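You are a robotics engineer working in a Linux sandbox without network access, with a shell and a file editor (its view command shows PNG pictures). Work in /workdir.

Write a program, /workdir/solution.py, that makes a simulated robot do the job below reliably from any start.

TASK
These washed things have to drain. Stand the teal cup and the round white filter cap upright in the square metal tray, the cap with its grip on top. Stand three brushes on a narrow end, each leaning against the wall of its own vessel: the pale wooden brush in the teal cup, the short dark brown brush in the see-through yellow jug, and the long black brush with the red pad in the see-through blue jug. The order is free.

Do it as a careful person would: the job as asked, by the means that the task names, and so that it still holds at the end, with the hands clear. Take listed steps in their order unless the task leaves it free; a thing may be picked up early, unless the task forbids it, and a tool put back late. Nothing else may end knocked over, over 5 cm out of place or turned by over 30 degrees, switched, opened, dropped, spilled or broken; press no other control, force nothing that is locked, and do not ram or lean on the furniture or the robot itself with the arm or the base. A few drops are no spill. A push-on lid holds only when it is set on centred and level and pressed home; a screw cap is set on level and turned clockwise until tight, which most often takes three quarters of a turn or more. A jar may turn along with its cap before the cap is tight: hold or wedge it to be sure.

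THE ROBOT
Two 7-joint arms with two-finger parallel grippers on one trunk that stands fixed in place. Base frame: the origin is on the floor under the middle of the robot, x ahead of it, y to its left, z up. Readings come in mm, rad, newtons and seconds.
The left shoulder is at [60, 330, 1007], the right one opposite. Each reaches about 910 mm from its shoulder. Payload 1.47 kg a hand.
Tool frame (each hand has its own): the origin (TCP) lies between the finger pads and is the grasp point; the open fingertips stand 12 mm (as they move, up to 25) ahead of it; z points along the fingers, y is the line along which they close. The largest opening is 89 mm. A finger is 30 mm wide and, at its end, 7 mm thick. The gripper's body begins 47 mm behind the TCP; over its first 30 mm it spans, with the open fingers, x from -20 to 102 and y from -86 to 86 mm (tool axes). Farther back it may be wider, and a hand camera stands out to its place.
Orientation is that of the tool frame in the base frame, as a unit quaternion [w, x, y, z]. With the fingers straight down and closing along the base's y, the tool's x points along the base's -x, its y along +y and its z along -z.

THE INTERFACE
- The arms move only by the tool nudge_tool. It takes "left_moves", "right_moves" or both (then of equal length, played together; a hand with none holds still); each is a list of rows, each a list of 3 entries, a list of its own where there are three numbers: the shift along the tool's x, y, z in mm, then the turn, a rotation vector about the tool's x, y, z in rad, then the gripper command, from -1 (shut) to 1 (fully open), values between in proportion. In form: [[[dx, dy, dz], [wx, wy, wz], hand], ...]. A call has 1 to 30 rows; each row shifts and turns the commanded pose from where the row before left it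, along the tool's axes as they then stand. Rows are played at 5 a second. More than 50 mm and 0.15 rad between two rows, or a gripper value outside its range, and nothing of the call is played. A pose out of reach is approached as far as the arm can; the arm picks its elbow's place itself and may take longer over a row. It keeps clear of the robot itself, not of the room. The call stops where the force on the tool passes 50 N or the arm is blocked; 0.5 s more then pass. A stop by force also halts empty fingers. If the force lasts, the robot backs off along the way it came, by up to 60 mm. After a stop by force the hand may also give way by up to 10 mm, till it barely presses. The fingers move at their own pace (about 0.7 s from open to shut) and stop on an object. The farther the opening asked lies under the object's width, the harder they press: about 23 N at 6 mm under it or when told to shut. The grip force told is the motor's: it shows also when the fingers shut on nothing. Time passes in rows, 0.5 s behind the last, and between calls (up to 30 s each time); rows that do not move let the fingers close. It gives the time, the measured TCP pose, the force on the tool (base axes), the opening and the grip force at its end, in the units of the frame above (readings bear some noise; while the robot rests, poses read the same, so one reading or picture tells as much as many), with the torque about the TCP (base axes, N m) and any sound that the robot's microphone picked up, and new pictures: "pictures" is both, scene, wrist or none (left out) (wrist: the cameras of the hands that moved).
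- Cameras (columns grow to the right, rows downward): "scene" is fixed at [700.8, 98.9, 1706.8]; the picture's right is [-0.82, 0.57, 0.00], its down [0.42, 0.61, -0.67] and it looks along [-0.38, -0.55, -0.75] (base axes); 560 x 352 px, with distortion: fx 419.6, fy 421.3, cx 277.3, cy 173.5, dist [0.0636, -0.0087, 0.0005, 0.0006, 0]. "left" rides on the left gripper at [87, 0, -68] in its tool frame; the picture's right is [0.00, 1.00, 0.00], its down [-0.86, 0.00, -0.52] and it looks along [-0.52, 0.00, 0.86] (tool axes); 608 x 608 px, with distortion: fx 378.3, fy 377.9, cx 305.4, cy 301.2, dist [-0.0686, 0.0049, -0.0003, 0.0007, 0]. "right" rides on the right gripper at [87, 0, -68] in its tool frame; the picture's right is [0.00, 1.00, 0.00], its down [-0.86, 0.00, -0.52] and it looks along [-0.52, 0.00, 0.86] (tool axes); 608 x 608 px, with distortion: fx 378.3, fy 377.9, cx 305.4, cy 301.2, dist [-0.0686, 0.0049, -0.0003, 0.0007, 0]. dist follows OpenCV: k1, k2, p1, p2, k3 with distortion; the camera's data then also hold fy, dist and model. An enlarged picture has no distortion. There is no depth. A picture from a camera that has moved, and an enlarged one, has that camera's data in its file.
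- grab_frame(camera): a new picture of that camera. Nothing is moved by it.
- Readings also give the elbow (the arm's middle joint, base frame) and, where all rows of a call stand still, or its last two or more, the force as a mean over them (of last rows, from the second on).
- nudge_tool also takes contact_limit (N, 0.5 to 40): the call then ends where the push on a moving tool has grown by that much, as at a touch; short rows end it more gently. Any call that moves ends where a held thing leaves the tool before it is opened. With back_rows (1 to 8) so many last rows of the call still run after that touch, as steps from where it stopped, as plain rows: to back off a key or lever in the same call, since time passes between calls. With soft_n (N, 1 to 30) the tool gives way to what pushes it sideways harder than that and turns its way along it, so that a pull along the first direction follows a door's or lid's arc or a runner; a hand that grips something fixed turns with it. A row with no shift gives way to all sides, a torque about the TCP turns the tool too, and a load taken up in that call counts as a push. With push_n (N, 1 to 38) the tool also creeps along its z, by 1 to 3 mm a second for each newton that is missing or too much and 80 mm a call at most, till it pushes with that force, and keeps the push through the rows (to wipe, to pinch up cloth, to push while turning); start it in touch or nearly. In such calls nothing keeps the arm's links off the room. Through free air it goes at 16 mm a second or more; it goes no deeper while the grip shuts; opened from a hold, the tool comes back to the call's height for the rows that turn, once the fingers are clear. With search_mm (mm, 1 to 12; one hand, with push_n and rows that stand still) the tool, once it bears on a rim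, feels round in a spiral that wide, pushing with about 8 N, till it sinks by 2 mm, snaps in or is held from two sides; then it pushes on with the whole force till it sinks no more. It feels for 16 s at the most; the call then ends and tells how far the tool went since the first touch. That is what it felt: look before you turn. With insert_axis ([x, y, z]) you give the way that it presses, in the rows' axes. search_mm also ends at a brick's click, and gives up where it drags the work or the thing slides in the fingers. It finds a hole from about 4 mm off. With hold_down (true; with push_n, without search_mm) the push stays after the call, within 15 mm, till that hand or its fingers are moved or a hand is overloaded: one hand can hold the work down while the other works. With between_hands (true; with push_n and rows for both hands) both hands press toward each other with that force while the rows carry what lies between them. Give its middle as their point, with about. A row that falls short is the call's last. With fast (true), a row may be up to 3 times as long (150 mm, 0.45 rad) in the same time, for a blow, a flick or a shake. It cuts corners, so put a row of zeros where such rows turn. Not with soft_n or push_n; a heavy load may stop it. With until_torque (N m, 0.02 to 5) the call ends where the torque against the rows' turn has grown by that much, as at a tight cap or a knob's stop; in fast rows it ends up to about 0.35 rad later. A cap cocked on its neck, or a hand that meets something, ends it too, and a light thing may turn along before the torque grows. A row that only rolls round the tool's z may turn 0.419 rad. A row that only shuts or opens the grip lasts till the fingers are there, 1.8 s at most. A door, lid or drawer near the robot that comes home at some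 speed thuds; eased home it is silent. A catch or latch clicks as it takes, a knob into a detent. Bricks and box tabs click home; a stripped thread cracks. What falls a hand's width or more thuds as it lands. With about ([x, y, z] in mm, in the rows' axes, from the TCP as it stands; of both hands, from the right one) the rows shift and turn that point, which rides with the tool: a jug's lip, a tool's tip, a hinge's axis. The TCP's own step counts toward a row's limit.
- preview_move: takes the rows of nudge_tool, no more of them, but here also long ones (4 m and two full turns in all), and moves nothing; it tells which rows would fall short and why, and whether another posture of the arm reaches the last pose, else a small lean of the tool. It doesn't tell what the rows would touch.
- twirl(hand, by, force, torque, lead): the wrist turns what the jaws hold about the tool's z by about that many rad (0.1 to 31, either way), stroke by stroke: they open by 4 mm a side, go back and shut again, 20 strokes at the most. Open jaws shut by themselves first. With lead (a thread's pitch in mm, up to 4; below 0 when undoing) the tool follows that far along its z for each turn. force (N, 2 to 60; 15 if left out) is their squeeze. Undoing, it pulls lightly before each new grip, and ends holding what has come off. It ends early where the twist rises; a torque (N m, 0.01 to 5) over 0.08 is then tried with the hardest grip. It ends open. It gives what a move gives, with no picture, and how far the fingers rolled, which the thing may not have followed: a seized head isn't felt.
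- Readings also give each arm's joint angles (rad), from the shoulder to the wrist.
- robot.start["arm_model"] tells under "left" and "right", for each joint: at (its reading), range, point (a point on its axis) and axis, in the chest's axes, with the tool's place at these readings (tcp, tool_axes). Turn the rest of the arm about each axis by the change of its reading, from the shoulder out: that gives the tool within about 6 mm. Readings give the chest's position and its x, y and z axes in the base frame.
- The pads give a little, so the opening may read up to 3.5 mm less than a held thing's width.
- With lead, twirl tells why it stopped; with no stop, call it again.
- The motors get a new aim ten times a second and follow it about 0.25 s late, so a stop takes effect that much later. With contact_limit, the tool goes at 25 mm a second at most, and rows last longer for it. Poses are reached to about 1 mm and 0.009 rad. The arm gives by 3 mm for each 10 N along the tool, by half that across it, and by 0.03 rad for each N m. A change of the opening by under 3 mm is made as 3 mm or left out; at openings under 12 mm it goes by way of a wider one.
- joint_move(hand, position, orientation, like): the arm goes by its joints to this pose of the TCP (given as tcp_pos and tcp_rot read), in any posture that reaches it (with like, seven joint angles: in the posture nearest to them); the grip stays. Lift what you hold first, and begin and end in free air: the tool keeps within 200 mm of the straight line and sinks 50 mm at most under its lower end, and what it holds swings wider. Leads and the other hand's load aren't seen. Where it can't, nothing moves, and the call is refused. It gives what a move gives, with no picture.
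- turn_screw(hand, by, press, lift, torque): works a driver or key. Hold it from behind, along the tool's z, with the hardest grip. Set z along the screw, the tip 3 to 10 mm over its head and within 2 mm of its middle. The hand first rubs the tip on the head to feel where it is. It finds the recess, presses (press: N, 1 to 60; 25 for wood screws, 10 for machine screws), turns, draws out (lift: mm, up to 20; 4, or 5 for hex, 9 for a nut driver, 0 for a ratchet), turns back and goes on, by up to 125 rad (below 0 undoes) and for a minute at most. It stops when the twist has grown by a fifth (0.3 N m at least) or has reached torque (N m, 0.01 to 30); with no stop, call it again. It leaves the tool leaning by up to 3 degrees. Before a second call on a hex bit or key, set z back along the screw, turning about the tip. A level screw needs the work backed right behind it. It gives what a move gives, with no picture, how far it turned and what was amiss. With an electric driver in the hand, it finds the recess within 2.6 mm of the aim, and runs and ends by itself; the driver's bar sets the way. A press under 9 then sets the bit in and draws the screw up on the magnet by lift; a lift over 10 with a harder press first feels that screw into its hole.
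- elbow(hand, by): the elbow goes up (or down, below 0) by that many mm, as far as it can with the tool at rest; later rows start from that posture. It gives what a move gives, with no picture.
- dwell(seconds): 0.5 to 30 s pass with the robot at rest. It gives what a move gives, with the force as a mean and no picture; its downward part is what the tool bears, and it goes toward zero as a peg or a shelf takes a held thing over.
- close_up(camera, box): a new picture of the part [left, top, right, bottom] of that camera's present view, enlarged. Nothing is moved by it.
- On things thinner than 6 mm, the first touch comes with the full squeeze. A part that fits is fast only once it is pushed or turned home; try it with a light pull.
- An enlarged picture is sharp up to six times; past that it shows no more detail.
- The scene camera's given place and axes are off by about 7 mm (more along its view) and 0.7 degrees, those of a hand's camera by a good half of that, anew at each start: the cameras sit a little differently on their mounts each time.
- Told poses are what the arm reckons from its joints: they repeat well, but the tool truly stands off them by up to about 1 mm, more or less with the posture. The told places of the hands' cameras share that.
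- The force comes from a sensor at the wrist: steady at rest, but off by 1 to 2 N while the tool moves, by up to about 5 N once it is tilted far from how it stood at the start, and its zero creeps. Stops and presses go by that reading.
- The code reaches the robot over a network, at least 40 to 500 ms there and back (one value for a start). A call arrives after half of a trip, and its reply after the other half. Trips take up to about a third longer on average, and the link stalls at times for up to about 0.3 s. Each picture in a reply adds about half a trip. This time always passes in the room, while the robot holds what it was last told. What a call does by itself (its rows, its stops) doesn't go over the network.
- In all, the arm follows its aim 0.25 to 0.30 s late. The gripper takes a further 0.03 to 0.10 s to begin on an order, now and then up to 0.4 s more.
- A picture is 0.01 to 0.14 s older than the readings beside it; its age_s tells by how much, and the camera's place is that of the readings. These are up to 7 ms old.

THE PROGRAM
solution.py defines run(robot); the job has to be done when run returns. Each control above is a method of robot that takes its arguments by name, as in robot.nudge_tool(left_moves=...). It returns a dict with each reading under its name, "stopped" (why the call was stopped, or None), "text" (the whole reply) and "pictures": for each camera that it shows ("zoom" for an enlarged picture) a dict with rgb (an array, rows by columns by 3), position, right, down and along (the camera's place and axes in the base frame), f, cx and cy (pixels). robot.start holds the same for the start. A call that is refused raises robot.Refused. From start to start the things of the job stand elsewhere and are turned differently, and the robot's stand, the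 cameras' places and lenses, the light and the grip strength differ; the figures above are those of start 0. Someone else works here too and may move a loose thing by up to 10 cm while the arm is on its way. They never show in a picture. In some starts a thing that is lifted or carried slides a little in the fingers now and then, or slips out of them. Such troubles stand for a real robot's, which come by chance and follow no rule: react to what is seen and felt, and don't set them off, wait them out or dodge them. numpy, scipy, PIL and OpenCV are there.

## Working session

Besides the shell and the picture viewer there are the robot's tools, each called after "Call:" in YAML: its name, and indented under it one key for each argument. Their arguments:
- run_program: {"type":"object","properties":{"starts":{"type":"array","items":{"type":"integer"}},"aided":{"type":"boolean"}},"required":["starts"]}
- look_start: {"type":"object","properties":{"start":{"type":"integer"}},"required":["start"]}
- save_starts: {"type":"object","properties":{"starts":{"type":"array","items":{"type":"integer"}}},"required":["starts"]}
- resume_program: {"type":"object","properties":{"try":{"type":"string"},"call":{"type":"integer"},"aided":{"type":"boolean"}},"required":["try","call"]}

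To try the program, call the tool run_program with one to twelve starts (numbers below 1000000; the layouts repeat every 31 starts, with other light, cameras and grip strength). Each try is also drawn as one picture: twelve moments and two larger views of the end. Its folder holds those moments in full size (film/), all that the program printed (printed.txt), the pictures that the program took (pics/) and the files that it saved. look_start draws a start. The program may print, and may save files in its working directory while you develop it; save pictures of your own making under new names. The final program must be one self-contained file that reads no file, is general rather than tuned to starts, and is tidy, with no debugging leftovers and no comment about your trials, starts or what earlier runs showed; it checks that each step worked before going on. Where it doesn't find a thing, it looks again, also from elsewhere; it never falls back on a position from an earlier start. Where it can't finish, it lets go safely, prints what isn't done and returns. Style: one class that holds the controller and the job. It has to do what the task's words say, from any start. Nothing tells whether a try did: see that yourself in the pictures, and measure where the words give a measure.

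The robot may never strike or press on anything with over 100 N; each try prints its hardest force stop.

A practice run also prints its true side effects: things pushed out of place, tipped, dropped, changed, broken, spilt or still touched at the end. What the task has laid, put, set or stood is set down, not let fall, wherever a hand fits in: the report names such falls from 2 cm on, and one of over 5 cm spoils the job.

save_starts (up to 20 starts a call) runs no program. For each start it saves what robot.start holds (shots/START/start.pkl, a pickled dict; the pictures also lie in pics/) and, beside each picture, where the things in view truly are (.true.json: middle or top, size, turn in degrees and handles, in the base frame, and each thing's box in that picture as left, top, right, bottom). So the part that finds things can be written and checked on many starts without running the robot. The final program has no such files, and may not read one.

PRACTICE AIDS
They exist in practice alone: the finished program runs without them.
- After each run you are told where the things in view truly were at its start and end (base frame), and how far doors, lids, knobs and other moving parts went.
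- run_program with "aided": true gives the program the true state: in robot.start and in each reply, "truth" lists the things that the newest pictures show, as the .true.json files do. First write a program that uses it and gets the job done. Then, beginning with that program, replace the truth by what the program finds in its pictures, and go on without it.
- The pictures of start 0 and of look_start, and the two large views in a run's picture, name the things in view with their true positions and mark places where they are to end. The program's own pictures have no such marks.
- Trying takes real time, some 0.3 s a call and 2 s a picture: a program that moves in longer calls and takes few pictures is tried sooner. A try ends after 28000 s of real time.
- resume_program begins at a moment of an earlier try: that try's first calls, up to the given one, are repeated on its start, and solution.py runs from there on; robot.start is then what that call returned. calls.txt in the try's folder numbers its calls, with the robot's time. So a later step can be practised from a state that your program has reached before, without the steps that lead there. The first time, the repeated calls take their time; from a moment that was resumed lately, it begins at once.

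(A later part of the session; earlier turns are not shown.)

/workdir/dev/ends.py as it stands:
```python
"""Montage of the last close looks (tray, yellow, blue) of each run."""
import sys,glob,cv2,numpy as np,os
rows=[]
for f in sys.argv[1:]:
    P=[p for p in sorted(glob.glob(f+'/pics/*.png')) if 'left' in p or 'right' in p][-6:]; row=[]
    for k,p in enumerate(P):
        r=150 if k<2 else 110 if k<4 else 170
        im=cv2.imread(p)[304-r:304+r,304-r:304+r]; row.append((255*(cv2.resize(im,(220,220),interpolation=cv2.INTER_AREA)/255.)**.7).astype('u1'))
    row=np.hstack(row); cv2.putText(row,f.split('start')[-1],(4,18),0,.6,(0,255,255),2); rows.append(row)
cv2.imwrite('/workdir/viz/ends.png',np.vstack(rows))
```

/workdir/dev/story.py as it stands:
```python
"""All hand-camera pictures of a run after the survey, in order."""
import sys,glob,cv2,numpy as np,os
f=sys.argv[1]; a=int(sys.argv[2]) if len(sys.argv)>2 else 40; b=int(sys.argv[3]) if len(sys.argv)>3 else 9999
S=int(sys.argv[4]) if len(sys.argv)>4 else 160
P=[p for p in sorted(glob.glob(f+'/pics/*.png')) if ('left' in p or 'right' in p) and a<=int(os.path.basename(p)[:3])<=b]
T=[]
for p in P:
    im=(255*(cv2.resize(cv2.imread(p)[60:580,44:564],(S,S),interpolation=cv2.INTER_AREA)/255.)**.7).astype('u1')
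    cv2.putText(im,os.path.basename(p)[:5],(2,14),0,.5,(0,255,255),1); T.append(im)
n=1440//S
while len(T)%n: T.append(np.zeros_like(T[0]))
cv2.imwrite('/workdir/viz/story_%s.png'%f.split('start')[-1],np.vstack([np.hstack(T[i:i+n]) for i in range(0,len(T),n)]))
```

Call:
run_program:
  starts: [1458,1459,1460,1461,1462,1463,1464,1465]

```text
start 1458: the program ran to its end; ended at 460 s after 215 calls; force stops 0; side effects: none; picture: runs/044_start1458/film.png
truly, at the start (base frame, mm): clothes brush middle [524.0, -113.0, 901.0], turned 87.0 degrees; catch jug middle [798.0, -104.0, 948.0], turned -105.0 degrees; suede brush middle [603.0, 23.0, 912.0], turned -100.0 degrees; measuring jug middle [727.0, 83.0, 941.0], turned 30.0 degrees; steam water cup middle [633.0, -132.0, 924.0], turned -3.0 degrees; steel tray middle [743.0, -319.0, 913.0], turned -3.0 degrees; pump filter middle [531.0, -355.0, 910.0], turned 74.0 degrees; collar brush middle [544.0, -287.0, 912.0], turned -3.0 degrees
truly, at the end (base frame, mm): clothes brush middle [774.0, -70.0, 1016.0], turned 149.0 degrees; catch jug middle [797.0, -104.0, 948.0], turned -105.0 degrees; suede brush middle [718.0, 79.0, 944.0], turned 31.0 degrees; measuring jug middle [728.0, 84.0, 941.0], turned 31.0 degrees; steam water cup middle [717.0, -331.0, 928.0], turned -93.0 degrees; steel tray middle [743.0, -319.0, 913.0], turned -3.0 degrees; pump filter middle [803.0, -266.0, 914.0], turned 177.0 degrees; collar brush middle [733.0, -331.0, 957.0], turned 178.0 degrees
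truly, parts that move: detergent pump slides from 0 (shut) to 18 (open) mm: -0 at the start, -0 to -0 on the way, -0 at the end; softener pump slides from 0 (shut) to 18 (open) mm: -0 at the start, -0 to -0 on the way, -0 at the end; water distiller switch turns from -7 (shut) to 7 (open) degrees: -7 at the start, -7 to -7 on the way, -7 at the end; dial turns from 0 (shut) to 355 (open) degrees: 0 at the start, 0 to 0 on the way, 0 at the end; oxy bleach pump slides from 0 (shut) to 18 (open) mm: -0 at the start, -0 to -0 on the way, -0 at the end; water distiller head turns from 0 (shut) to 100 (open) degrees: -0 at the start, -0 to -0 on the way, -0 at the end; top rag chest drawer slides from 0 (shut) to 475 (open) mm: 0 at the start, 0 to 0 on the way, 0 at the end; second rag chest drawer slides from 0 (shut) to 475 (open) mm: 0 at the start, 0 to 0 on the way, 0 at the end

start 1459: the program ran to its end; ended at 459 s after 216 calls; force stops 0; side effects: none; picture: runs/044_start1459/film.png
truly, at the start (base frame, mm): clothes brush middle [544.0, -106.0, 917.0], turned 87.0 degrees; catch jug middle [844.0, -121.0, 964.0], turned -89.0 degrees; suede brush middle [701.0, 38.0, 928.0], turned -131.0 degrees; measuring jug middle [773.0, 180.0, 957.0], turned -11.0 degrees; steam water cup middle [654.0, -124.0, 940.0], turned -3.0 degrees; steel tray middle [765.0, -309.0, 929.0], turned -3.0 degrees; pump filter middle [532.0, -348.0, 926.0], turned 107.0 degrees; collar brush middle [566.0, -280.0, 928.0], turned -3.0 degrees
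truly, at the end (base frame, mm): clothes brush middle [816.0, -88.0, 1032.0], turned 151.0 degrees; catch jug middle [844.0, -121.0, 964.0], turned -89.0 degrees; suede brush middle [759.0, 180.0, 959.0], turned -41.0 degrees; measuring jug middle [773.0, 180.0, 957.0], turned -11.0 degrees; steam water cup middle [740.0, -322.0, 944.0], turned -92.0 degrees; steel tray middle [765.0, -309.0, 929.0], turned -3.0 degrees; pump filter middle [827.0, -257.0, 930.0], turned 177.0 degrees; collar brush middle [756.0, -320.0, 973.0], turned 178.0 degrees
truly, parts that move: detergent pump slides from 0 (shut) to 18 (open) mm: -0 at the start, -0 to -0 on the way, -0 at the end; softener pump slides from 0 (shut) to 18 (open) mm: -0 at the start, -0 to -0 on the way, -0 at the end; water distiller switch turns from -7 (shut) to 7 (open) degrees: -7 at the start, -7 to -7 on the way, -7 at the end; water distiller head turns from 0 (shut) to 100 (open) degrees: -0 at the start, -0 to -0 on the way, -0 at the end; dial turns from 0 (shut) to 355 (open) degrees: 0 at the start, 0 to 0 on the way, 0 at the end; oxy bleach pump slides from 0 (shut) to 18 (open) mm: -0 at the start, -0 to -0 on the way, -0 at the end; top rag chest drawer slides from 0 (shut) to 475 (open) mm: 0 at the start, 0 to 0 on the way, 0 at the end; second rag chest drawer slides from 0 (shut) to 475 (open) mm: 0 at the start, 0 to 0 on the way, 0 at the end

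start 1460: the program ran to its end; ended at 453 s after 214 calls; force stops 0; side effects: none; picture: runs/044_start1460/film.png
truly, at the start (base frame, mm): clothes brush middle [568.0, -131.0, 906.0], turned 86.0 degrees; catch jug middle [850.0, -63.0, 953.0], turned -92.0 degrees; suede brush middle [696.0, -11.0, 917.0], turned -4.0 degrees; measuring jug middle [741.0, 130.0, 946.0], turned -164.0 degrees; steam water cup middle [677.0, -150.0, 929.0], turned -4.0 degrees; steel tray middle [774.0, -403.0, 918.0], turned -88.0 degrees; pump filter middle [557.0, -350.0, 915.0], turned 12.0 degrees; collar brush middle [634.0, -268.0, 917.0], turned 89.0 degrees
truly, at the end (base frame, mm): clothes brush middle [824.0, -26.0, 1021.0], turned 147.0 degrees; catch jug middle [849.0, -62.0, 953.0], turned -92.0 degrees; suede brush middle [769.0, 130.0, 948.0], turned 167.0 degrees; measuring jug middle [746.0, 132.0, 946.0], turned -170.0 degrees; steam water cup middle [750.0, -418.0, 933.0], turned -88.0 degrees; steel tray middle [774.0, -403.0, 918.0], turned -88.0 degrees; pump filter middle [830.0, -346.0, 919.0], turned 2.0 degrees; collar brush middle [766.0, -417.0, 962.0], turned 2.0 degrees
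truly, parts that move: detergent pump slides from 0 (shut) to 18 (open) mm: -0 at the start, -0 to -0 on the way, -0 at the end; softener pump slides from 0 (shut) to 18 (open) mm: -0 at the start, -0 to -0 on the way, -0 at the end; water distiller switch turns from -7 (shut) to 7 (open) degrees: -7 at the start, -7 to -7 on the way, -7 at the end; water distiller head turns from 0 (shut) to 100 (open) degrees: -0 at the start, -0 to -0 on the way, -0 at the end; dial turns from 0 (shut) to 355 (open) degrees: 0 at the start, 0 to 0 on the way, 0 at the end; oxy bleach pump slides from 0 (shut) to 18 (open) mm: -0 at the start, -0 to -0 on the way, -0 at the end

start 1461: the program ran to its end; ended at 497 s after 209 calls; force stops 0; side effects: none; picture: runs/044_start1461/film.png
truly, at the start (base frame, mm): clothes brush middle [535.0, 8.0, 914.0], turned 87.0 degrees; catch jug middle [838.0, 66.0, 961.0], turned -52.0 degrees; suede brush middle [666.0, 131.0, 925.0], turned -125.0 degrees; measuring jug middle [736.0, 308.0, 954.0], turned 113.0 degrees; steam water cup middle [680.0, -15.0, 937.0], turned 95.0 degrees; steel tray middle [801.0, -232.0, 926.0], turned 170.0 degrees; pump filter middle [546.0, -254.0, 923.0], turned 18.0 degrees; collar brush middle [598.0, -188.0, 925.0], turned -1.0 degrees
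truly, at the end (base frame, mm): clothes brush middle [795.0, 90.0, 1028.0], turned 162.0 degrees; catch jug middle [838.0, 66.0, 961.0], turned -52.0 degrees; suede brush middle [746.0, 285.0, 956.0], turned -39.0 degrees; measuring jug middle [736.0, 307.0, 954.0], turned 113.0 degrees; steam water cup middle [778.0, -215.0, 941.0], turned 80.0 degrees; steel tray middle [801.0, -232.0, 926.0], turned 170.0 degrees; pump filter middle [848.0, -299.0, 927.0], turned -11.0 degrees; collar brush middle [794.0, -218.0, 970.0], turned 170.0 degrees; denim patch middle [304.0, -579.0, 905.0], its own corners [[236.0, -654.0, 905.0], [374.0, -645.0, 906.0], [369.0, -508.0, 905.0], [233.0, -517.0, 907.0]], 100% lying open; descaling vinegar bottle cap middle [590.0, -667.0, 1104.0], turned -151.0 degrees
truly, parts that move: detergent pump slides from 0 (shut) to 18 (open) mm: -0 at the start, -0 to -0 on the way, -0 at the end; softener pump slides from 0 (shut) to 18 (open) mm: -0 at the start, -0 to -0 on the way, -0 at the end; water distiller switch turns from -7 (shut) to 7 (open) degrees: -7 at the start, -7 to -7 on the way, -7 at the end; dial turns from 0 (shut) to 355 (open) degrees: 0 at the start, 0 to 0 on the way, 0 at the end; oxy bleach pump slides from 0 (shut) to 18 (open) mm: -0 at the start, -0 to -0 on the way, -0 at the end; top rag chest drawer slides from 0 (shut) to 475 (open) mm: 0 at the start, 0 to 0 on the way, 0 at the end; second rag chest drawer slides from 0 (shut) to 475 (open) mm: 0 at the start, 0 to 0 on the way, 0 at the end; water distiller head turns from 0 (shut) to 100 (open) degrees: -0 at the start, -0 to -0 on the way, -0 at the end

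start 1462: the program ran to its end; ended at 400 s after 211 calls; force stops 0; side effects: none; picture: runs/044_start1462/film.png
truly, at the start (base frame, mm): clothes brush middle [611.0, -3.0, 912.0], turned 97.0 degrees; catch jug middle [883.0, 85.0, 959.0], turned -104.0 degrees; suede brush middle [675.0, 104.0, 922.0], turned 78.0 degrees; measuring jug middle [720.0, 273.0, 951.0], turned -58.0 degrees; steam water cup middle [722.0, -2.0, 934.0], turned 7.0 degrees; steel tray middle [862.0, -221.0, 924.0], turned 1.0 degrees; pump filter middle [652.0, -247.0, 920.0], turned -175.0 degrees; collar brush middle [661.0, -170.0, 922.0], turned 7.0 degrees
truly, at the end (base frame, mm): clothes brush middle [859.0, 95.0, 1026.0], turned -162.0 degrees; catch jug middle [883.0, 85.0, 959.0], turned -104.0 degrees; suede brush middle [714.0, 299.0, 954.0], turned 64.0 degrees; measuring jug middle [718.0, 275.0, 951.0], turned -62.0 degrees; steam water cup middle [845.0, -195.0, 938.0], turned -12.0 degrees; steel tray middle [862.0, -221.0, 924.0], turned 1.0 degrees; pump filter middle [808.0, -277.0, 924.0], turned -178.0 degrees; collar brush middle [840.0, -212.0, 968.0], turned 77.0 degrees; denim patch middle [423.0, -598.0, 903.0], its own corners [[366.0, -681.0, 902.0], [501.0, -654.0, 904.0], [478.0, -519.0, 903.0], [344.0, -546.0, 904.0]], 100% lying open; label printer word dial middle [206.0, -638.0, 935.0], turned to 0.0 degrees (shut 0.0, open 180.0)
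truly, parts that move: label printer word dial turns from 0 (shut) to 180 (open) degrees: 0 at the start, 0 to 0 on the way, 0 at the end; detergent pump slides from 0 (shut) to 18 (open) mm: -0 at the start, -0 to -0 on the way, -0 at the end; softener pump slides from 0 (shut) to 18 (open) mm: -0 at the start, -0 to -0 on the way, -0 at the end; water distiller switch turns from -7 (shut) to 7 (open) degrees: -7 at the start, -7 to -7 on the way, -7 at the end; dial turns from 0 (shut) to 355 (open) degrees: 0 at the start, 0 to 0 on the way, 0 at the end; oxy bleach pump slides from 0 (shut) to 18 (open) mm: -0 at the start, -0 to -0 on the way, -0 at the end; water distiller head turns from 0 (shut) to 100 (open) degrees: -0 at the start, -0 to -0 on the way, -0 at the end

start 1463: the program ran to its end; ended at 436 s after 215 calls; force stops 0; side effects: none; picture: runs/044_start1463/film.png
truly, at the start (base frame, mm): clothes brush middle [536.0, -154.0, 914.0], turned 83.0 degrees; catch jug middle [816.0, -146.0, 962.0], turned -84.0 degrees; suede brush middle [645.0, -80.0, 925.0], turned 167.0 degrees; measuring jug middle [727.0, 135.0, 954.0], turned -88.0 degrees; steam water cup middle [644.0, -179.0, 937.0], turned -7.0 degrees; steel tray middle [743.0, -372.0, 926.0], turned -7.0 degrees; pump filter middle [501.0, -390.0, 923.0], turned -5.0 degrees; collar brush middle [546.0, -329.0, 925.0], turned -7.0 degrees
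truly, at the end (base frame, mm): clothes brush middle [797.0, -154.0, 1029.0], turned -127.0 degrees; catch jug middle [817.0, -147.0, 962.0], turned -86.0 degrees; suede brush middle [727.0, 148.0, 956.0], turned -58.0 degrees; measuring jug middle [726.0, 135.0, 954.0], turned -87.0 degrees; steam water cup middle [716.0, -382.0, 941.0], turned -97.0 degrees; steel tray middle [743.0, -372.0, 926.0], turned -7.0 degrees; pump filter middle [804.0, -323.0, 927.0], turned -6.0 degrees; collar brush middle [733.0, -383.0, 971.0], turned 173.0 degrees
truly, parts that move: detergent pump slides from 0 (shut) to 18 (open) mm: -0 at the start, -0 to -0 on the way, -0 at the end; softener pump slides from 0 (shut) to 18 (open) mm: -0 at the start, -0 to -0 on the way, -0 at the end; water distiller switch turns from -7 (shut) to 7 (open) degrees: -7 at the start, -7 to -7 on the way, -7 at the end; water distiller head turns from 0 (shut) to 100 (open) degrees: -0 at the start, -0 to -0 on the way, -0 at the end; dial turns from 0 (shut) to 355 (open) degrees: 0 at the start, 0 to 0 on the way, 0 at the end; oxy bleach pump slides from 0 (shut) to 18 (open) mm: -0 at the start, -0 to -0 on the way, -0 at the end; top rag chest drawer slides from 0 (shut) to 475 (open) mm: 0 at the start, 0 to 0 on the way, 0 at the end; second rag chest drawer slides from 0 (shut) to 475 (open) mm: 0 at the start, 0 to 0 on the way, 0 at the end

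start 1464: the program ran to its end; ended at 441 s after 213 calls; force stops 0; side effects: none; picture: runs/044_start1464/film.png
truly, at the start (base frame, mm): clothes brush middle [565.0, -76.0, 915.0], turned 89.0 degrees; catch jug middle [825.0, -34.0, 962.0], turned -1.0 degrees; suede brush middle [678.0, 25.0, 926.0], turned -34.0 degrees; measuring jug middle [702.0, 165.0, 955.0], turned -79.0 degrees; steam water cup middle [674.0, -91.0, 938.0], turned -1.0 degrees; steel tray middle [781.0, -304.0, 927.0], turned -109.0 degrees; pump filter middle [598.0, -339.0, 924.0], turned -1.0 degrees; collar brush middle [522.0, -307.0, 926.0], turned -104.0 degrees
truly, at the end (base frame, mm): clothes brush middle [775.0, -40.0, 1030.0], turned -167.0 degrees; catch jug middle [824.0, -34.0, 962.0], turned -1.0 degrees; suede brush middle [705.0, 186.0, 957.0], turned -155.0 degrees; measuring jug middle [702.0, 166.0, 955.0], turned -80.0 degrees; steam water cup middle [760.0, -283.0, 942.0], turned 72.0 degrees; steel tray middle [781.0, -304.0, 927.0], turned -109.0 degrees; pump filter middle [818.0, -377.0, 928.0], turned -19.0 degrees; collar brush middle [776.0, -289.0, 971.0], turned -18.0 degrees
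truly, parts that move: detergent pump slides from 0 (shut) to 18 (open) mm: -0 at the start, -0 to -0 on the way, -0 at the end; softener pump slides from 0 (shut) to 18 (open) mm: -0 at the start, -0 to -0 on the way, -0 at the end; water distiller switch turns from -7 (shut) to 7 (open) degrees: -7 at the start, -7 to -7 on the way, -7 at the end; dial turns from 0 (shut) to 355 (open) degrees: 0 at the start, 0 to 0 on the way, 0 at the end; oxy bleach pump slides from 0 (shut) to 18 (open) mm: -0 at the start, -0 to -0 on the way, -0 at the end; water distiller head turns from 0 (shut) to 100 (open) degrees: -0 at the start, -0 to -0 on the way, -0 at the end; top rag chest drawer slides from 0 (shut) to 475 (open) mm: 0 at the start, 0 to 0 on the way, 0 at the end; second rag chest drawer slides from 0 (shut) to 475 (open) mm: 0 at the start, 0 to 0 on the way, 0 at the end

start 1465: the program ran to its end; ended at 501 s after 229 calls; force stops 0; side effects: none; picture: runs/044_start1465/film.png
truly, at the start (base frame, mm): clothes brush middle [540.0, -94.0, 902.0], turned 90.0 degrees; catch jug middle [788.0, 0.0, 949.0], turned -85.0 degrees; suede brush middle [613.0, 54.0, 912.0], turned 93.0 degrees; measuring jug middle [766.0, 179.0, 941.0], turned -42.0 degrees; steam water cup middle [650.0, -106.0, 924.0], turned 0.0 degrees; steel tray middle [771.0, -323.0, 914.0], turned -76.0 degrees; pump filter middle [576.0, -340.0, 910.0], turned 80.0 degrees; collar brush middle [570.0, -266.0, 912.0], turned 0.0 degrees
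truly, at the end (base frame, mm): clothes brush middle [756.0, 6.0, 1015.0], turned -155.0 degrees; catch jug middle [788.0, 0.0, 949.0], turned -85.0 degrees; suede brush middle [756.0, 190.0, 943.0], turned 15.0 degrees; measuring jug middle [764.0, 178.0, 941.0], turned -42.0 degrees; steam water cup middle [748.0, -342.0, 928.0], turned -76.0 degrees; steel tray middle [771.0, -323.0, 914.0], turned -76.0 degrees; pump filter middle [811.0, -255.0, 914.0], turned 13.0 degrees; collar brush middle [763.0, -338.0, 958.0], turned -166.0 degrees
truly, parts that move: detergent pump slides from 0 (shut) to 18 (open) mm: -0 at the start, -0 to -0 on the way, -0 at the end; softener pump slides from 0 (shut) to 18 (open) mm: -0 at the start, -0 to -0 on the way, -0 at the end; water distiller head turns from 0 (shut) to 100 (open) degrees: -0 at the start, -0 to -0 on the way, -0 at the end; water distiller switch turns from -7 (shut) to 7 (open) degrees: -7 at the start, -7 to -7 on the way, -7 at the end; dial turns from 0 (shut) to 355 (open) degrees: 0 at the start, 0 to 0 on the way, 0 at the end; oxy bleach pump slides from 0 (shut) to 18 (open) mm: -0 at the start, -0 to -0 on the way, -0 at the end; top rag chest drawer slides from 0 (shut) to 475 (open) mm: 0 at the start, 0 to 0 on the way, 0 at the end
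```

```bash
cd /workdir; cat runs/044_start*/printed.txt; python dev/ends.py runs/044_start*; python dev/story.py runs/044_start1465; python dev/story.py runs/043_start1452; cmp solution.py dev/final_v7.py && echo same
```

```text
same
```

View /workdir/viz/ends.png

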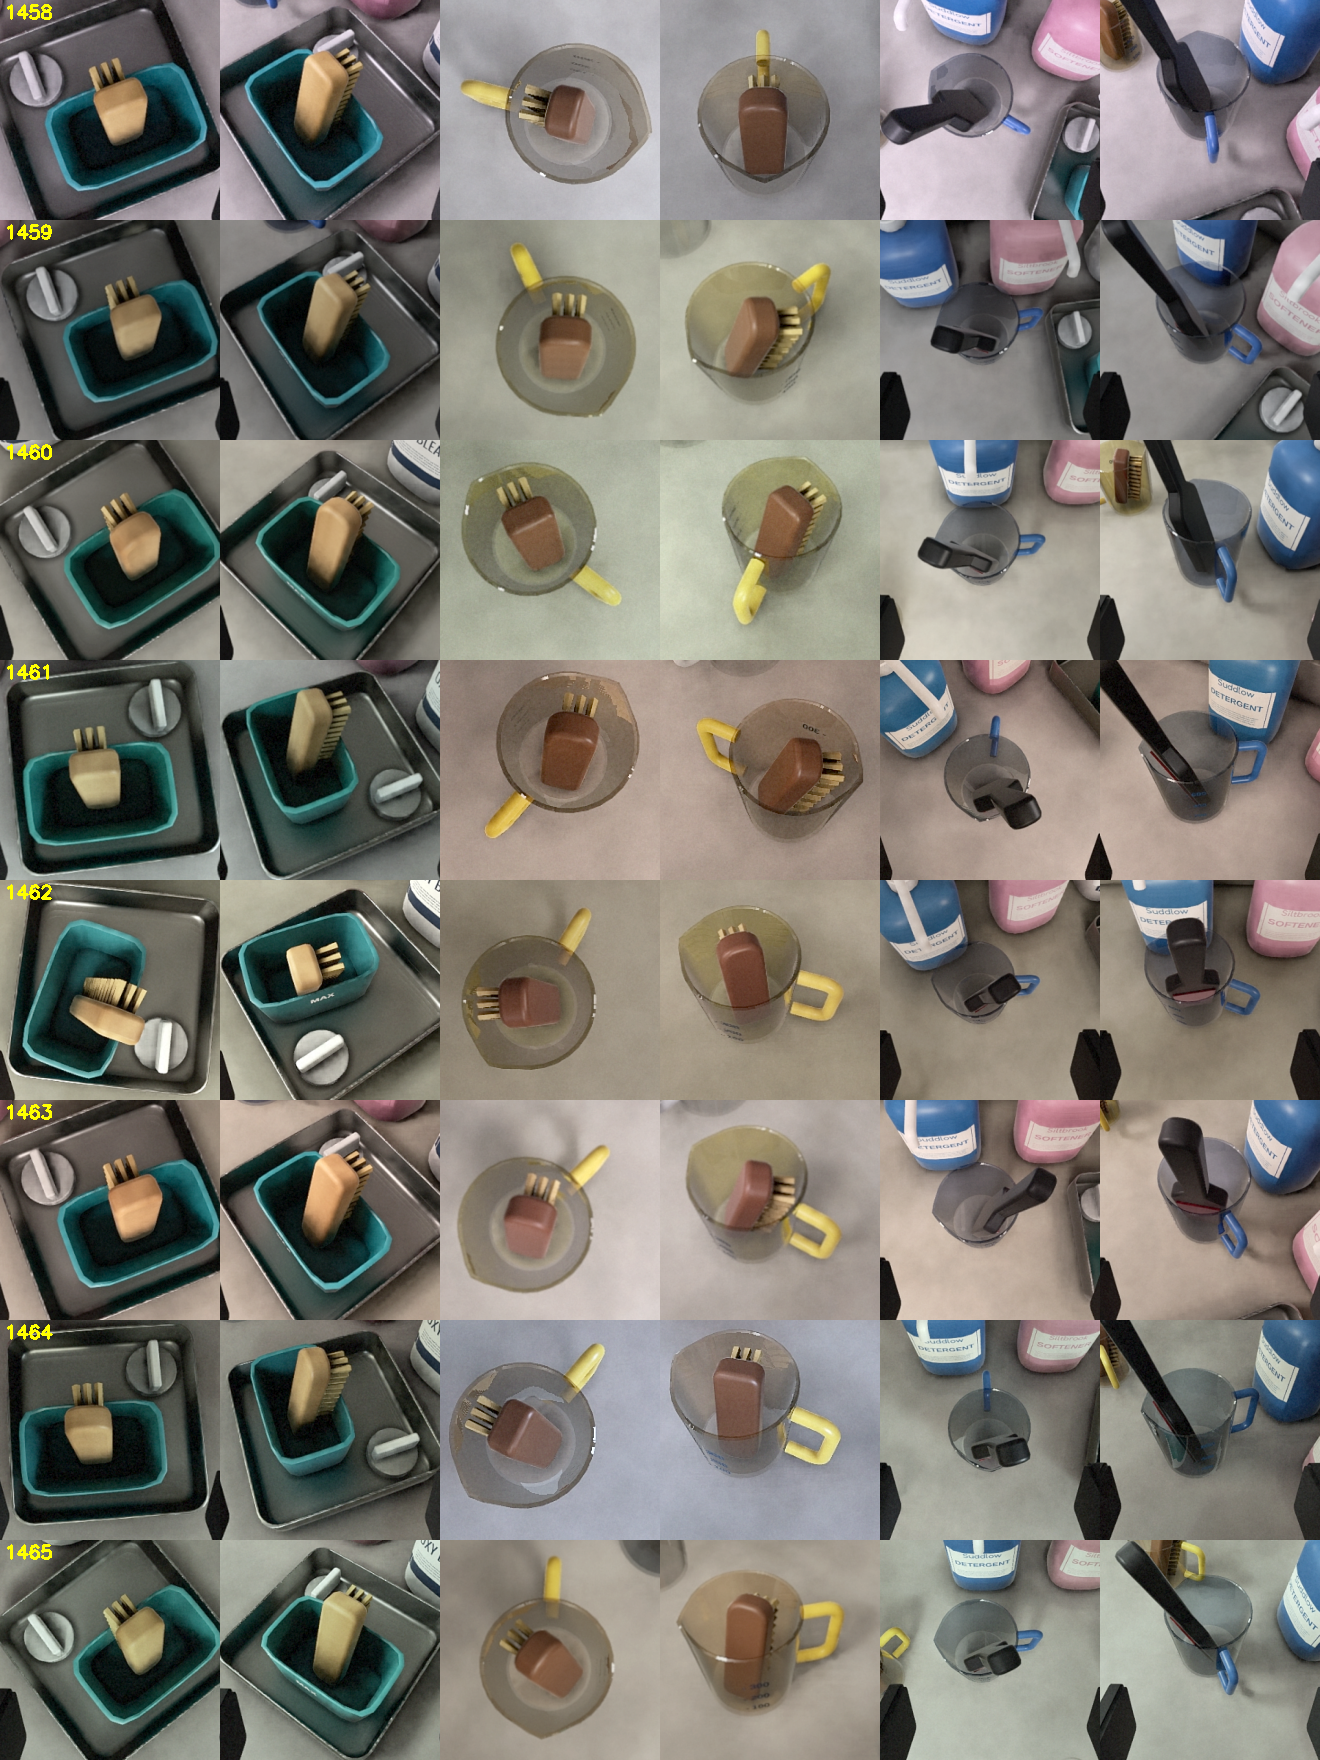

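View /workdir/viz/story_1465.png

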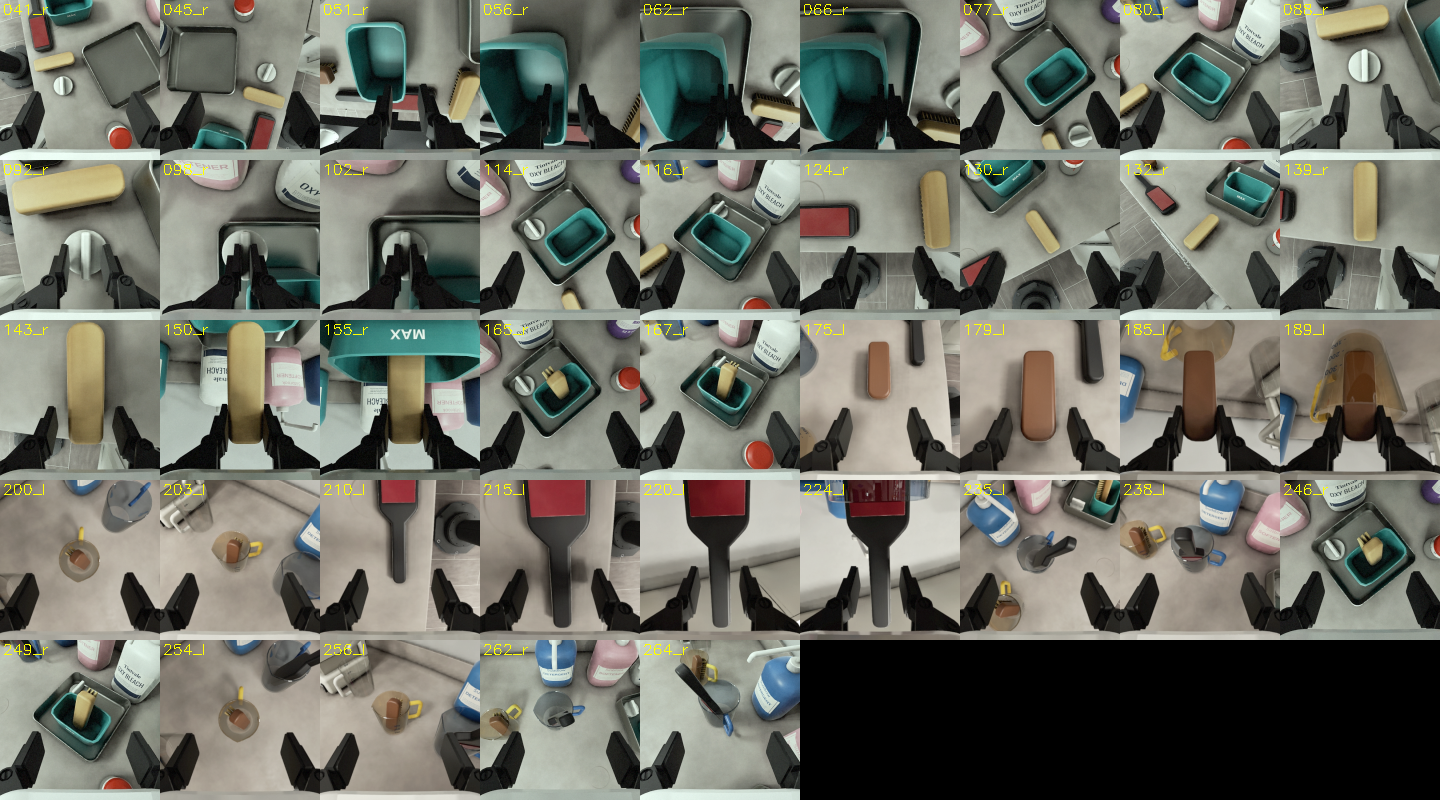

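View /workdir/viz/story_1452.png

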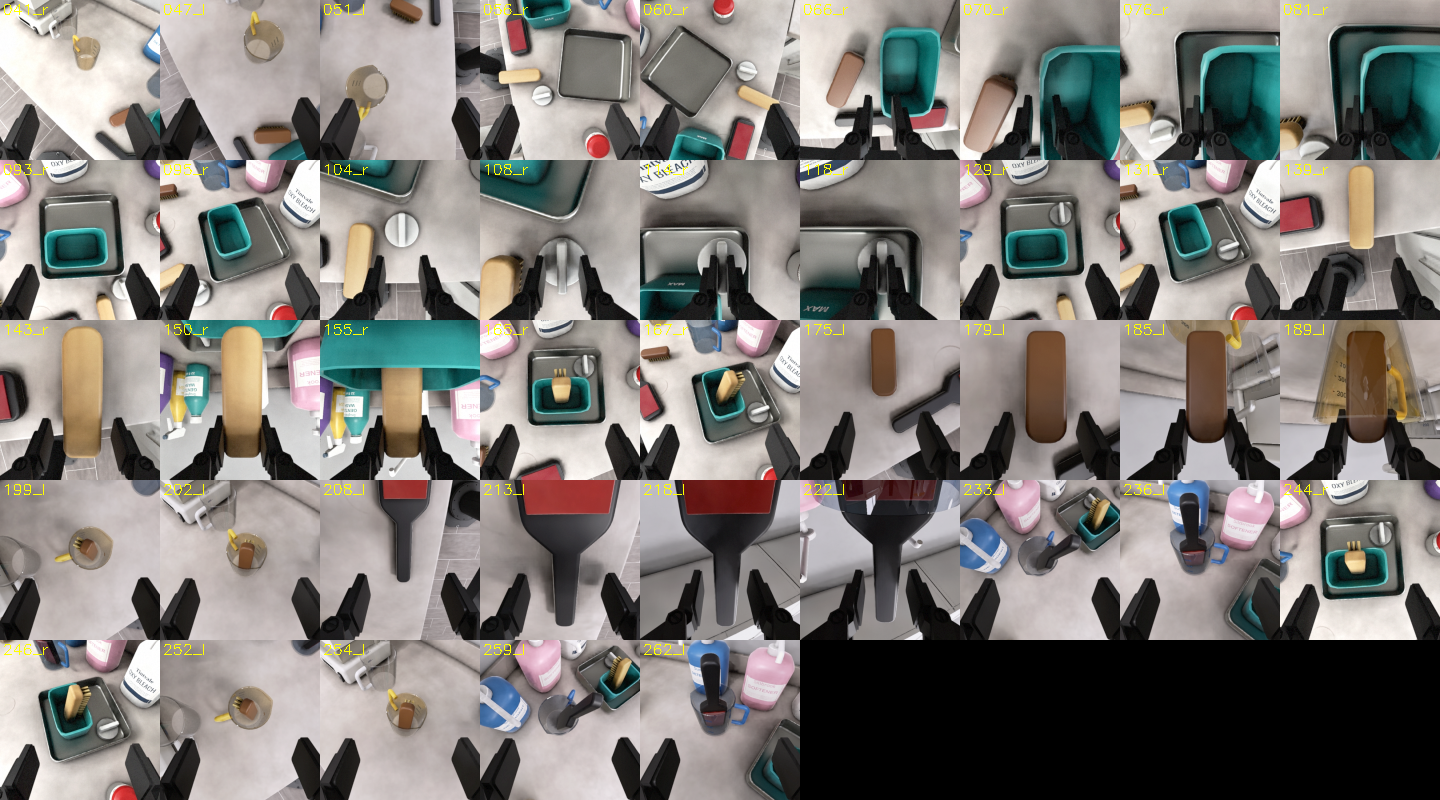

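Call:
run_program:
  starts: [1466,1467,1468,1469,1470,1471,1472,1473]

```text
start 1466: the program ran to its end; ended at 491 s after 218 calls; force stops 0; side effects: none; picture: runs/045_start1466/film.png
truly, at the start (base frame, mm): clothes brush middle [532.0, -41.0, 915.0], turned 89.0 degrees; catch jug middle [809.0, -24.0, 962.0], turned 111.0 degrees; suede brush middle [634.0, 101.0, 926.0], turned -47.0 degrees; measuring jug middle [706.0, 281.0, 955.0], turned -62.0 degrees; steam water cup middle [642.0, -55.0, 938.0], turned -1.0 degrees; steel tray middle [767.0, -283.0, 927.0], turned -170.0 degrees; pump filter middle [569.0, -291.0, 924.0], turned -125.0 degrees; collar brush middle [560.0, -214.0, 926.0], turned -1.0 degrees
truly, at the end (base frame, mm): clothes brush middle [787.0, -27.0, 1030.0], turned 155.0 degrees; catch jug middle [809.0, -24.0, 962.0], turned 111.0 degrees; suede brush middle [704.0, 301.0, 957.0], turned -149.0 degrees; measuring jug middle [706.0, 281.0, 955.0], turned -62.0 degrees; steam water cup middle [742.0, -301.0, 942.0], turned -80.0 degrees; steel tray middle [767.0, -283.0, 927.0], turned -170.0 degrees; pump filter middle [814.0, -217.0, 928.0], turned -170.0 degrees; collar brush middle [758.0, -298.0, 971.0], turned -170.0 degrees; denim patch middle [267.0, -607.0, 906.0], its own corners [[200.0, -682.0, 906.0], [338.0, -673.0, 907.0], [332.0, -535.0, 906.0], [196.0, -545.0, 908.0]], 100% lying open; descaling vinegar bottle cap middle [554.0, -694.0, 1105.0], turned -151.0 degrees
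truly, parts that move: dial turns from 0 (shut) to 355 (open) degrees: 0 at the start, 0 to 0 on the way, 0 at the end; detergent pump slides from 0 (shut) to 18 (open) mm: -0 at the start, -0 to -0 on the way, -0 at the end; softener pump slides from 0 (shut) to 18 (open) mm: -0 at the start, -0 to -0 on the way, -0 at the end; water distiller switch turns from -7 (shut) to 7 (open) degrees: -7 at the start, -7 to -7 on the way, -7 at the end; oxy bleach pump slides from 0 (shut) to 18 (open) mm: -0 at the start, -0 to -0 on the way, -0 at the end; water distiller head turns from 0 (shut) to 100 (open) degrees: -0 at the start, -0 to -0 on the way, -0 at the end

start 1467: the program ran to its end; ended at 390 s after 195 calls; force stops 0; side effects: none; picture: runs/045_start1467/film.png
truly, at the start (base frame, mm): clothes brush middle [370.0, -447.0, 904.0], turned 46.0 degrees; catch jug middle [616.0, -561.0, 951.0], turned -145.0 degrees; suede brush middle [554.0, -411.0, 914.0], turned 155.0 degrees; measuring jug middle [671.0, -358.0, 943.0], turned -60.0 degrees; steam water cup middle [441.0, -532.0, 926.0], turned -44.0 degrees; steel tray middle [403.0, -745.0, 916.0], turned -44.0 degrees; pump filter middle [165.0, -612.0, 912.0], turned -31.0 degrees; collar brush middle [272.0, -592.0, 914.0], turned -44.0 degrees
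truly, at the end (base frame, mm): clothes brush middle [603.0, -562.0, 1018.0], turned -162.0 degrees; catch jug middle [616.0, -561.0, 951.0], turned -145.0 degrees; suede brush middle [671.0, -341.0, 946.0], turned -3.0 degrees; measuring jug middle [672.0, -357.0, 943.0], turned -60.0 degrees; steam water cup middle [383.0, -708.0, 930.0], turned -133.0 degrees; steel tray middle [403.0, -745.0, 916.0], turned -44.0 degrees; pump filter middle [461.0, -747.0, 916.0], turned 165.0 degrees; collar brush middle [394.0, -720.0, 960.0], turned -43.0 degrees
truly, parts that move: softener pump slides from 0 (shut) to 18 (open) mm: -0 at the start, -0 to -0 on the way, -0 at the end; detergent pump slides from 0 (shut) to 18 (open) mm: -0 at the start, -0 to -0 on the way, -0 at the end; dial turns from 0 (shut) to 355 (open) degrees: 0 at the start, 0 to 0 on the way, 0 at the end; oxy bleach pump slides from 0 (shut) to 18 (open) mm: -0 at the start, -0 to -0 on the way, -0 at the end; top rag chest drawer slides from 0 (shut) to 475 (open) mm: 0 at the start, 0 to 0 on the way, 0 at the end; second rag chest drawer slides from 0 (shut) to 475 (open) mm: 0 at the start, 0 to 0 on the way, 0 at the end; water distiller switch turns from -7 (shut) to 7 (open) degrees: -7 at the start, -7 to -7 on the way, -7 at the end; water distiller head turns from 0 (shut) to 100 (open) degrees: -0 at the start, -0 to -0 on the way, -0 at the end

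start 1468: the program ran to its end; ended at 494 s after 247 calls; force stops 0; side effects: none; picture: runs/045_start1468/film.png
truly, at the start (base frame, mm): clothes brush middle [531.0, -32.0, 908.0], turned 91.0 degrees; catch jug middle [797.0, -18.0, 955.0], turned -82.0 degrees; suede brush middle [659.0, 126.0, 918.0], turned 164.0 degrees; measuring jug middle [684.0, 264.0, 948.0], turned 58.0 degrees; steam water cup middle [641.0, -41.0, 931.0], turned 1.0 degrees; steel tray middle [776.0, -288.0, 920.0], turned -2.0 degrees; pump filter middle [577.0, -293.0, 916.0], turned 1.0 degrees; collar brush middle [565.0, -203.0, 918.0], turned 1.0 degrees
truly, at the end (base frame, mm): clothes brush middle [764.0, 14.0, 1022.0], turned 158.0 degrees; catch jug middle [796.0, -16.0, 955.0], turned -83.0 degrees; suede brush middle [680.0, 252.0, 950.0], turned 29.0 degrees; measuring jug middle [685.0, 263.0, 948.0], turned 59.0 degrees; steam water cup middle [753.0, -275.0, 935.0], turned 87.0 degrees; steel tray middle [776.0, -288.0, 920.0], turned -2.0 degrees; pump filter middle [831.0, -349.0, 920.0], turned -2.0 degrees; collar brush middle [769.0, -276.0, 964.0], turned 177.0 degrees; denim patch middle [286.0, -606.0, 899.0], its own corners [[222.0, -684.0, 898.0], [359.0, -669.0, 900.0], [349.0, -532.0, 899.0], [213.0, -546.0, 901.0]], 100% lying open
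truly, parts that move: water distiller head turns from 0 (shut) to 100 (open) degrees: -0 at the start, -0 to -0 on the way, -0 at the end; water distiller switch turns from -7 (shut) to 7 (open) degrees: -7 at the start, -7 to -7 on the way, -7 at the end; dial turns from 0 (shut) to 355 (open) degrees: 0 at the start, 0 to 0 on the way, 0 at the end; top left findings cabinet drawer slides from 0 (shut) to 125 (open) mm: 0 at the start, 0 to 0 on the way, 0 at the end; top second findings cabinet drawer slides from 0 (shut) to 125 (open) mm: 0 at the start, 0 to 0 on the way, 0 at the end; detergent pump slides from 0 (shut) to 18 (open) mm: -0 at the start, -0 to -0 on the way, -0 at the end; softener pump slides from 0 (shut) to 18 (open) mm: -0 at the start, -0 to -0 on the way, -0 at the end; oxy bleach pump slides from 0 (shut) to 18 (open) mm: -0 at the start, -0 to -0 on the way, -0 at the end

start 1469: the program ran to its end; ended at 495 s after 244 calls; force stops 0; side effects: none; picture: runs/045_start1469/film.png
truly, at the start (base frame, mm): clothes brush middle [603.0, -13.0, 917.0], turned 96.0 degrees; catch jug middle [870.0, 73.0, 964.0], turned -167.0 degrees; suede brush middle [707.0, 104.0, 927.0], turned -118.0 degrees; measuring jug middle [785.0, 251.0, 956.0], turned -141.0 degrees; steam water cup middle [713.0, -13.0, 939.0], turned 6.0 degrees; steel tray middle [854.0, -226.0, 929.0], turned -160.0 degrees; pump filter middle [651.0, -265.0, 925.0], turned 178.0 degrees; collar brush middle [621.0, -182.0, 927.0], turned -4.0 degrees
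truly, at the end (base frame, mm): clothes brush middle [858.0, 70.0, 1022.0], turned -167.0 degrees; catch jug middle [870.0, 73.0, 964.0], turned -167.0 degrees; suede brush middle [804.0, 267.0, 959.0], turned 23.0 degrees; measuring jug middle [785.0, 251.0, 956.0], turned -141.0 degrees; steam water cup middle [836.0, -204.0, 943.0], turned 6.0 degrees; steel tray middle [854.0, -226.0, 929.0], turned -160.0 degrees; pump filter middle [821.0, -297.0, 929.0], turned -159.0 degrees; collar brush middle [875.0, -202.0, 973.0], turned -174.0 degrees; denim patch middle [410.0, -607.0, 908.0], its own corners [[352.0, -690.0, 907.0], [487.0, -663.0, 909.0], [465.0, -528.0, 908.0], [331.0, -554.0, 909.0]], 100% lying open
truly, parts that move: label printer word dial turns from 0 (shut) to 180 (open) degrees: 0 at the start, 0 to 0 on the way, 0 at the end; detergent pump slides from 0 (shut) to 18 (open) mm: -0 at the start, -0 to -0 on the way, -0 at the end; softener pump slides from 0 (shut) to 18 (open) mm: -0 at the start, -0 to -0 on the way, -0 at the end; water distiller switch turns from -7 (shut) to 7 (open) degrees: -7 at the start, -7 to -7 on the way, -7 at the end; dial turns from 0 (shut) to 355 (open) degrees: 0 at the start, 0 to 0 on the way, 0 at the end; oxy bleach pump slides from 0 (shut) to 18 (open) mm: -0 at the start, -0 to -0 on the way, -0 at the end; top rag chest drawer slides from 0 (shut) to 475 (open) mm: 0 at the start, 0 to 0 on the way, 0 at the end; second rag chest drawer slides from 0 (shut) to 475 (open) mm: 0 at the start, 0 to 0 on the way, 0 at the end

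start 1470: the program ran to its end; ended at 418 s after 217 calls; force stops 0; side effects: none; picture: runs/045_start1470/film.png
truly, at the start (base frame, mm): clothes brush middle [511.0, -65.0, 915.0], turned 89.0 degrees; catch jug middle [788.0, -56.0, 962.0], turned -116.0 degrees; suede brush middle [612.0, 12.0, 925.0], turned -3.0 degrees; measuring jug middle [674.0, 165.0, 955.0], turned 107.0 degrees; steam water cup middle [620.0, -80.0, 938.0], turned -1.0 degrees; steel tray middle [736.0, -263.0, 927.0], turned -1.0 degrees; pump filter middle [551.0, -308.0, 923.0], turned 106.0 degrees; collar brush middle [469.0, -260.0, 925.0], turned 91.0 degrees
truly, at the end (base frame, mm): clothes brush middle [771.0, -24.0, 1021.0], turned 149.0 degrees; catch jug middle [788.0, -56.0, 962.0], turned -116.0 degrees; suede brush middle [684.0, 142.0, 957.0], turned 125.0 degrees; measuring jug middle [674.0, 165.0, 955.0], turned 107.0 degrees; steam water cup middle [713.0, -276.0, 942.0], turned -77.0 degrees; steel tray middle [736.0, -263.0, 927.0], turned -1.0 degrees; pump filter middle [796.0, -211.0, 927.0], turned 28.0 degrees; collar brush middle [729.0, -270.0, 971.0], turned -167.0 degrees
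truly, parts that move: dial turns from 0 (shut) to 355 (open) degrees: 0 at the start, 0 to 0 on the way, 0 at the end; detergent pump slides from 0 (shut) to 18 (open) mm: -0 at the start, -0 to -0 on the way, -0 at the end; softener pump slides from 0 (shut) to 18 (open) mm: -0 at the start, -0 to -0 on the way, -0 at the end; water distiller switch turns from -7 (shut) to 7 (open) degrees: -7 at the start, -7 to -7 on the way, -7 at the end; water distiller head turns from 0 (shut) to 100 (open) degrees: -0 at the start, -0 to -0 on the way, -0 at the end; oxy bleach pump slides from 0 (shut) to 18 (open) mm: -0 at the start, -0 to -0 on the way, -0 at the end

start 1471: the program ran to its end; ended at 452 s after 226 calls; force stops 0; side effects: none; picture: runs/045_start1471/film.png
truly, at the start (base frame, mm): clothes brush middle [555.0, -12.0, 909.0], turned 93.0 degrees; catch jug middle [822.0, 10.0, 956.0], turned 3.0 degrees; suede brush middle [670.0, 101.0, 920.0], turned -49.0 degrees; measuring jug middle [724.0, 300.0, 949.0], turned 39.0 degrees; steam water cup middle [666.0, -19.0, 932.0], turned 3.0 degrees; steel tray middle [794.0, -193.0, 921.0], turned 3.0 degrees; pump filter middle [645.0, -268.0, 918.0], turned -71.0 degrees; collar brush middle [538.0, -232.0, 920.0], turned 102.0 degrees
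truly, at the end (base frame, mm): clothes brush middle [829.0, 20.0, 1024.0], turned 17.0 degrees; catch jug middle [822.0, 12.0, 956.0], turned -1.0 degrees; suede brush middle [713.0, 291.0, 951.0], turned -144.0 degrees; measuring jug middle [724.0, 300.0, 949.0], turned 39.0 degrees; steam water cup middle [797.0, -176.0, 936.0], turned -42.0 degrees; steel tray middle [794.0, -193.0, 921.0], turned 3.0 degrees; pump filter middle [743.0, -252.0, 922.0], turned 3.0 degrees; collar brush middle [809.0, -164.0, 966.0], turned 48.0 degrees; denim patch middle [326.0, -593.0, 900.0], its own corners [[264.0, -672.0, 900.0], [400.0, -654.0, 901.0], [387.0, -517.0, 900.0], [251.0, -535.0, 902.0]], 100% lying open
truly, parts that move: water distiller head turns from 0 (shut) to 100 (open) degrees: -0 at the start, -0 to -0 on the way, -0 at the end; water distiller switch turns from -7 (shut) to 7 (open) degrees: -7 at the start, -7 to -7 on the way, -7 at the end; top second findings cabinet drawer slides from 0 (shut) to 125 (open) mm: 0 at the start, 0 to 0 on the way, 0 at the end; top left findings cabinet drawer slides from 0 (shut) to 125 (open) mm: 0 at the start, 0 to 0 on the way, 0 at the end; toggle bin turns from 0 (shut) to 42 (open) degrees: -0 at the start, -0 to -0 on the way, -0 at the end; dial turns from 0 (shut) to 355 (open) degrees: 0 at the start, 0 to 0 on the way, 0 at the end; detergent pump slides from 0 (shut) to 18 (open) mm: -0 at the start, -0 to -0 on the way, -0 at the end; softener pump slides from 0 (shut) to 18 (open) mm: -0 at the start, -0 to -0 on the way, -0 at the end

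start 1472: the program ran to its end; ended at 463 s after 211 calls; force stops 0; side effects: none; picture: runs/045_start1472/film.png
truly, at the start (base frame, mm): clothes brush middle [409.0, 412.0, 914.0], turned 141.0 degrees; catch jug middle [530.0, 636.0, 961.0], turned 149.0 degrees; suede brush middle [368.0, 595.0, 924.0], turned 8.0 degrees; measuring jug middle [290.0, 782.0, 953.0], turned 176.0 degrees; steam water cup middle [488.0, 489.0, 936.0], turned 51.0 degrees; steel tray middle [730.0, 421.0, 926.0], turned 145.0 degrees; pump filter middle [601.0, 239.0, 922.0], turned 30.0 degrees; collar brush middle [562.0, 326.0, 924.0], turned 51.0 degrees
truly, at the end (base frame, mm): clothes brush middle [548.0, 593.0, 1028.0], turned -86.0 degrees; catch jug middle [529.0, 633.0, 961.0], turned 150.0 degrees; suede brush middle [315.0, 780.0, 956.0], turned 175.0 degrees; measuring jug middle [290.0, 782.0, 953.0], turned 176.0 degrees; steam water cup middle [713.0, 418.0, 940.0], turned -79.0 degrees; steel tray middle [730.0, 421.0, 926.0], turned 145.0 degrees; pump filter middle [809.0, 437.0, 926.0], turned 25.0 degrees; collar brush middle [729.0, 421.0, 970.0], turned -172.0 degrees; label printer word dial middle [560.0, -327.0, 937.0], turned to 0.0 degrees (shut 0.0, open 180.0); label printer switch middle [622.0, -344.0, 984.0], turned to -7.0 degrees (shut -7.0, open 7.0); label printer middle [569.0, -457.0, 953.0], turned -129.0 degrees
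truly, parts that move: label printer tape lid turns from 0 (shut) to 100 (open) degrees: -0 at the start, -0 to -0 on the way, -0 at the end; label printer word dial turns from 0 (shut) to 180 (open) degrees: 0 at the start, 0 to 0 on the way, 0 at the end; label printer switch turns from -7 (shut) to 7 (open) degrees: -7 at the start, -7 to -7 on the way, -7 at the end; label printer print button slides from 0 (shut) to 2 (open) mm: -0 at the start, -0 to -0 on the way, -0 at the end; detergent pump slides from 0 (shut) to 18 (open) mm: -0 at the start, -0 to -0 on the way, -0 at the end; softener pump slides from 0 (shut) to 18 (open) mm: -0 at the start, -0 to -0 on the way, -0 at the end; oxy bleach pump slides from 0 (shut) to 18 (open) mm: -0 at the start, -0 to -0 on the way, -0 at the end; sewing machine foot lever turns from 0 (shut) to 50 (open) degrees: 50 at the start, 50 to 50 on the way, 50 at the end

start 1473: the program ran to its end; ended at 386 s after 210 calls; force stops 0; side effects: none; picture: runs/045_start1473/film.png
truly, at the start (base frame, mm): clothes brush middle [595.0, -71.0, 902.0], turned 86.0 degrees; catch jug middle [868.0, -13.0, 949.0], turned -107.0 degrees; suede brush middle [714.0, 29.0, 912.0], turned -47.0 degrees; measuring jug middle [822.0, 162.0, 941.0], turned 50.0 degrees; steam water cup middle [711.0, -81.0, 924.0], turned -10.0 degrees; steel tray middle [797.0, -336.0, 914.0], turned 169.0 degrees; pump filter middle [618.0, -335.0, 910.0], turned -4.0 degrees; collar brush middle [546.0, -283.0, 912.0], turned -105.0 degrees
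truly, at the end (base frame, mm): clothes brush middle [844.0, 15.0, 1016.0], turned 163.0 degrees; catch jug middle [868.0, -13.0, 949.0], turned -106.0 degrees; suede brush middle [817.0, 147.0, 943.0], turned 173.0 degrees; measuring jug middle [822.0, 162.0, 941.0], turned 50.0 degrees; steam water cup middle [801.0, -321.0, 928.0], turned -57.0 degrees; steel tray middle [797.0, -336.0, 914.0], turned 169.0 degrees; pump filter middle [730.0, -379.0, 914.0], turned -11.0 degrees; collar brush middle [814.0, -312.0, 958.0], turned -147.0 degrees; denim patch middle [301.0, -622.0, 893.0], its own corners [[230.0, -693.0, 892.0], [368.0, -691.0, 893.0], [370.0, -554.0, 893.0], [233.0, -556.0, 894.0]], 100% lying open
truly, parts that move: detergent pump slides from 0 (shut) to 18 (open) mm: -0 at the start, -0 to -0 on the way, -0 at the end; softener pump slides from 0 (shut) to 18 (open) mm: -0 at the start, -0 to -0 on the way, -0 at the end; water distiller switch turns from -7 (shut) to 7 (open) degrees: -7 at the start, -7 to -7 on the way, -7 at the end; dial turns from 0 (shut) to 355 (open) degrees: 0 at the start, 0 to 0 on the way, 0 at the end; oxy bleach pump slides from 0 (shut) to 18 (open) mm: -0 at the start, -0 to -0 on the way, -0 at the end
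```

```bash
cd /workdir; cat runs/045_start*/printed.txt; python dev/ends.py runs/045_start*; for s in 1468 1469 1471; do python dev/story.py runs/045_start$s; done
```

```text
(no output)
```

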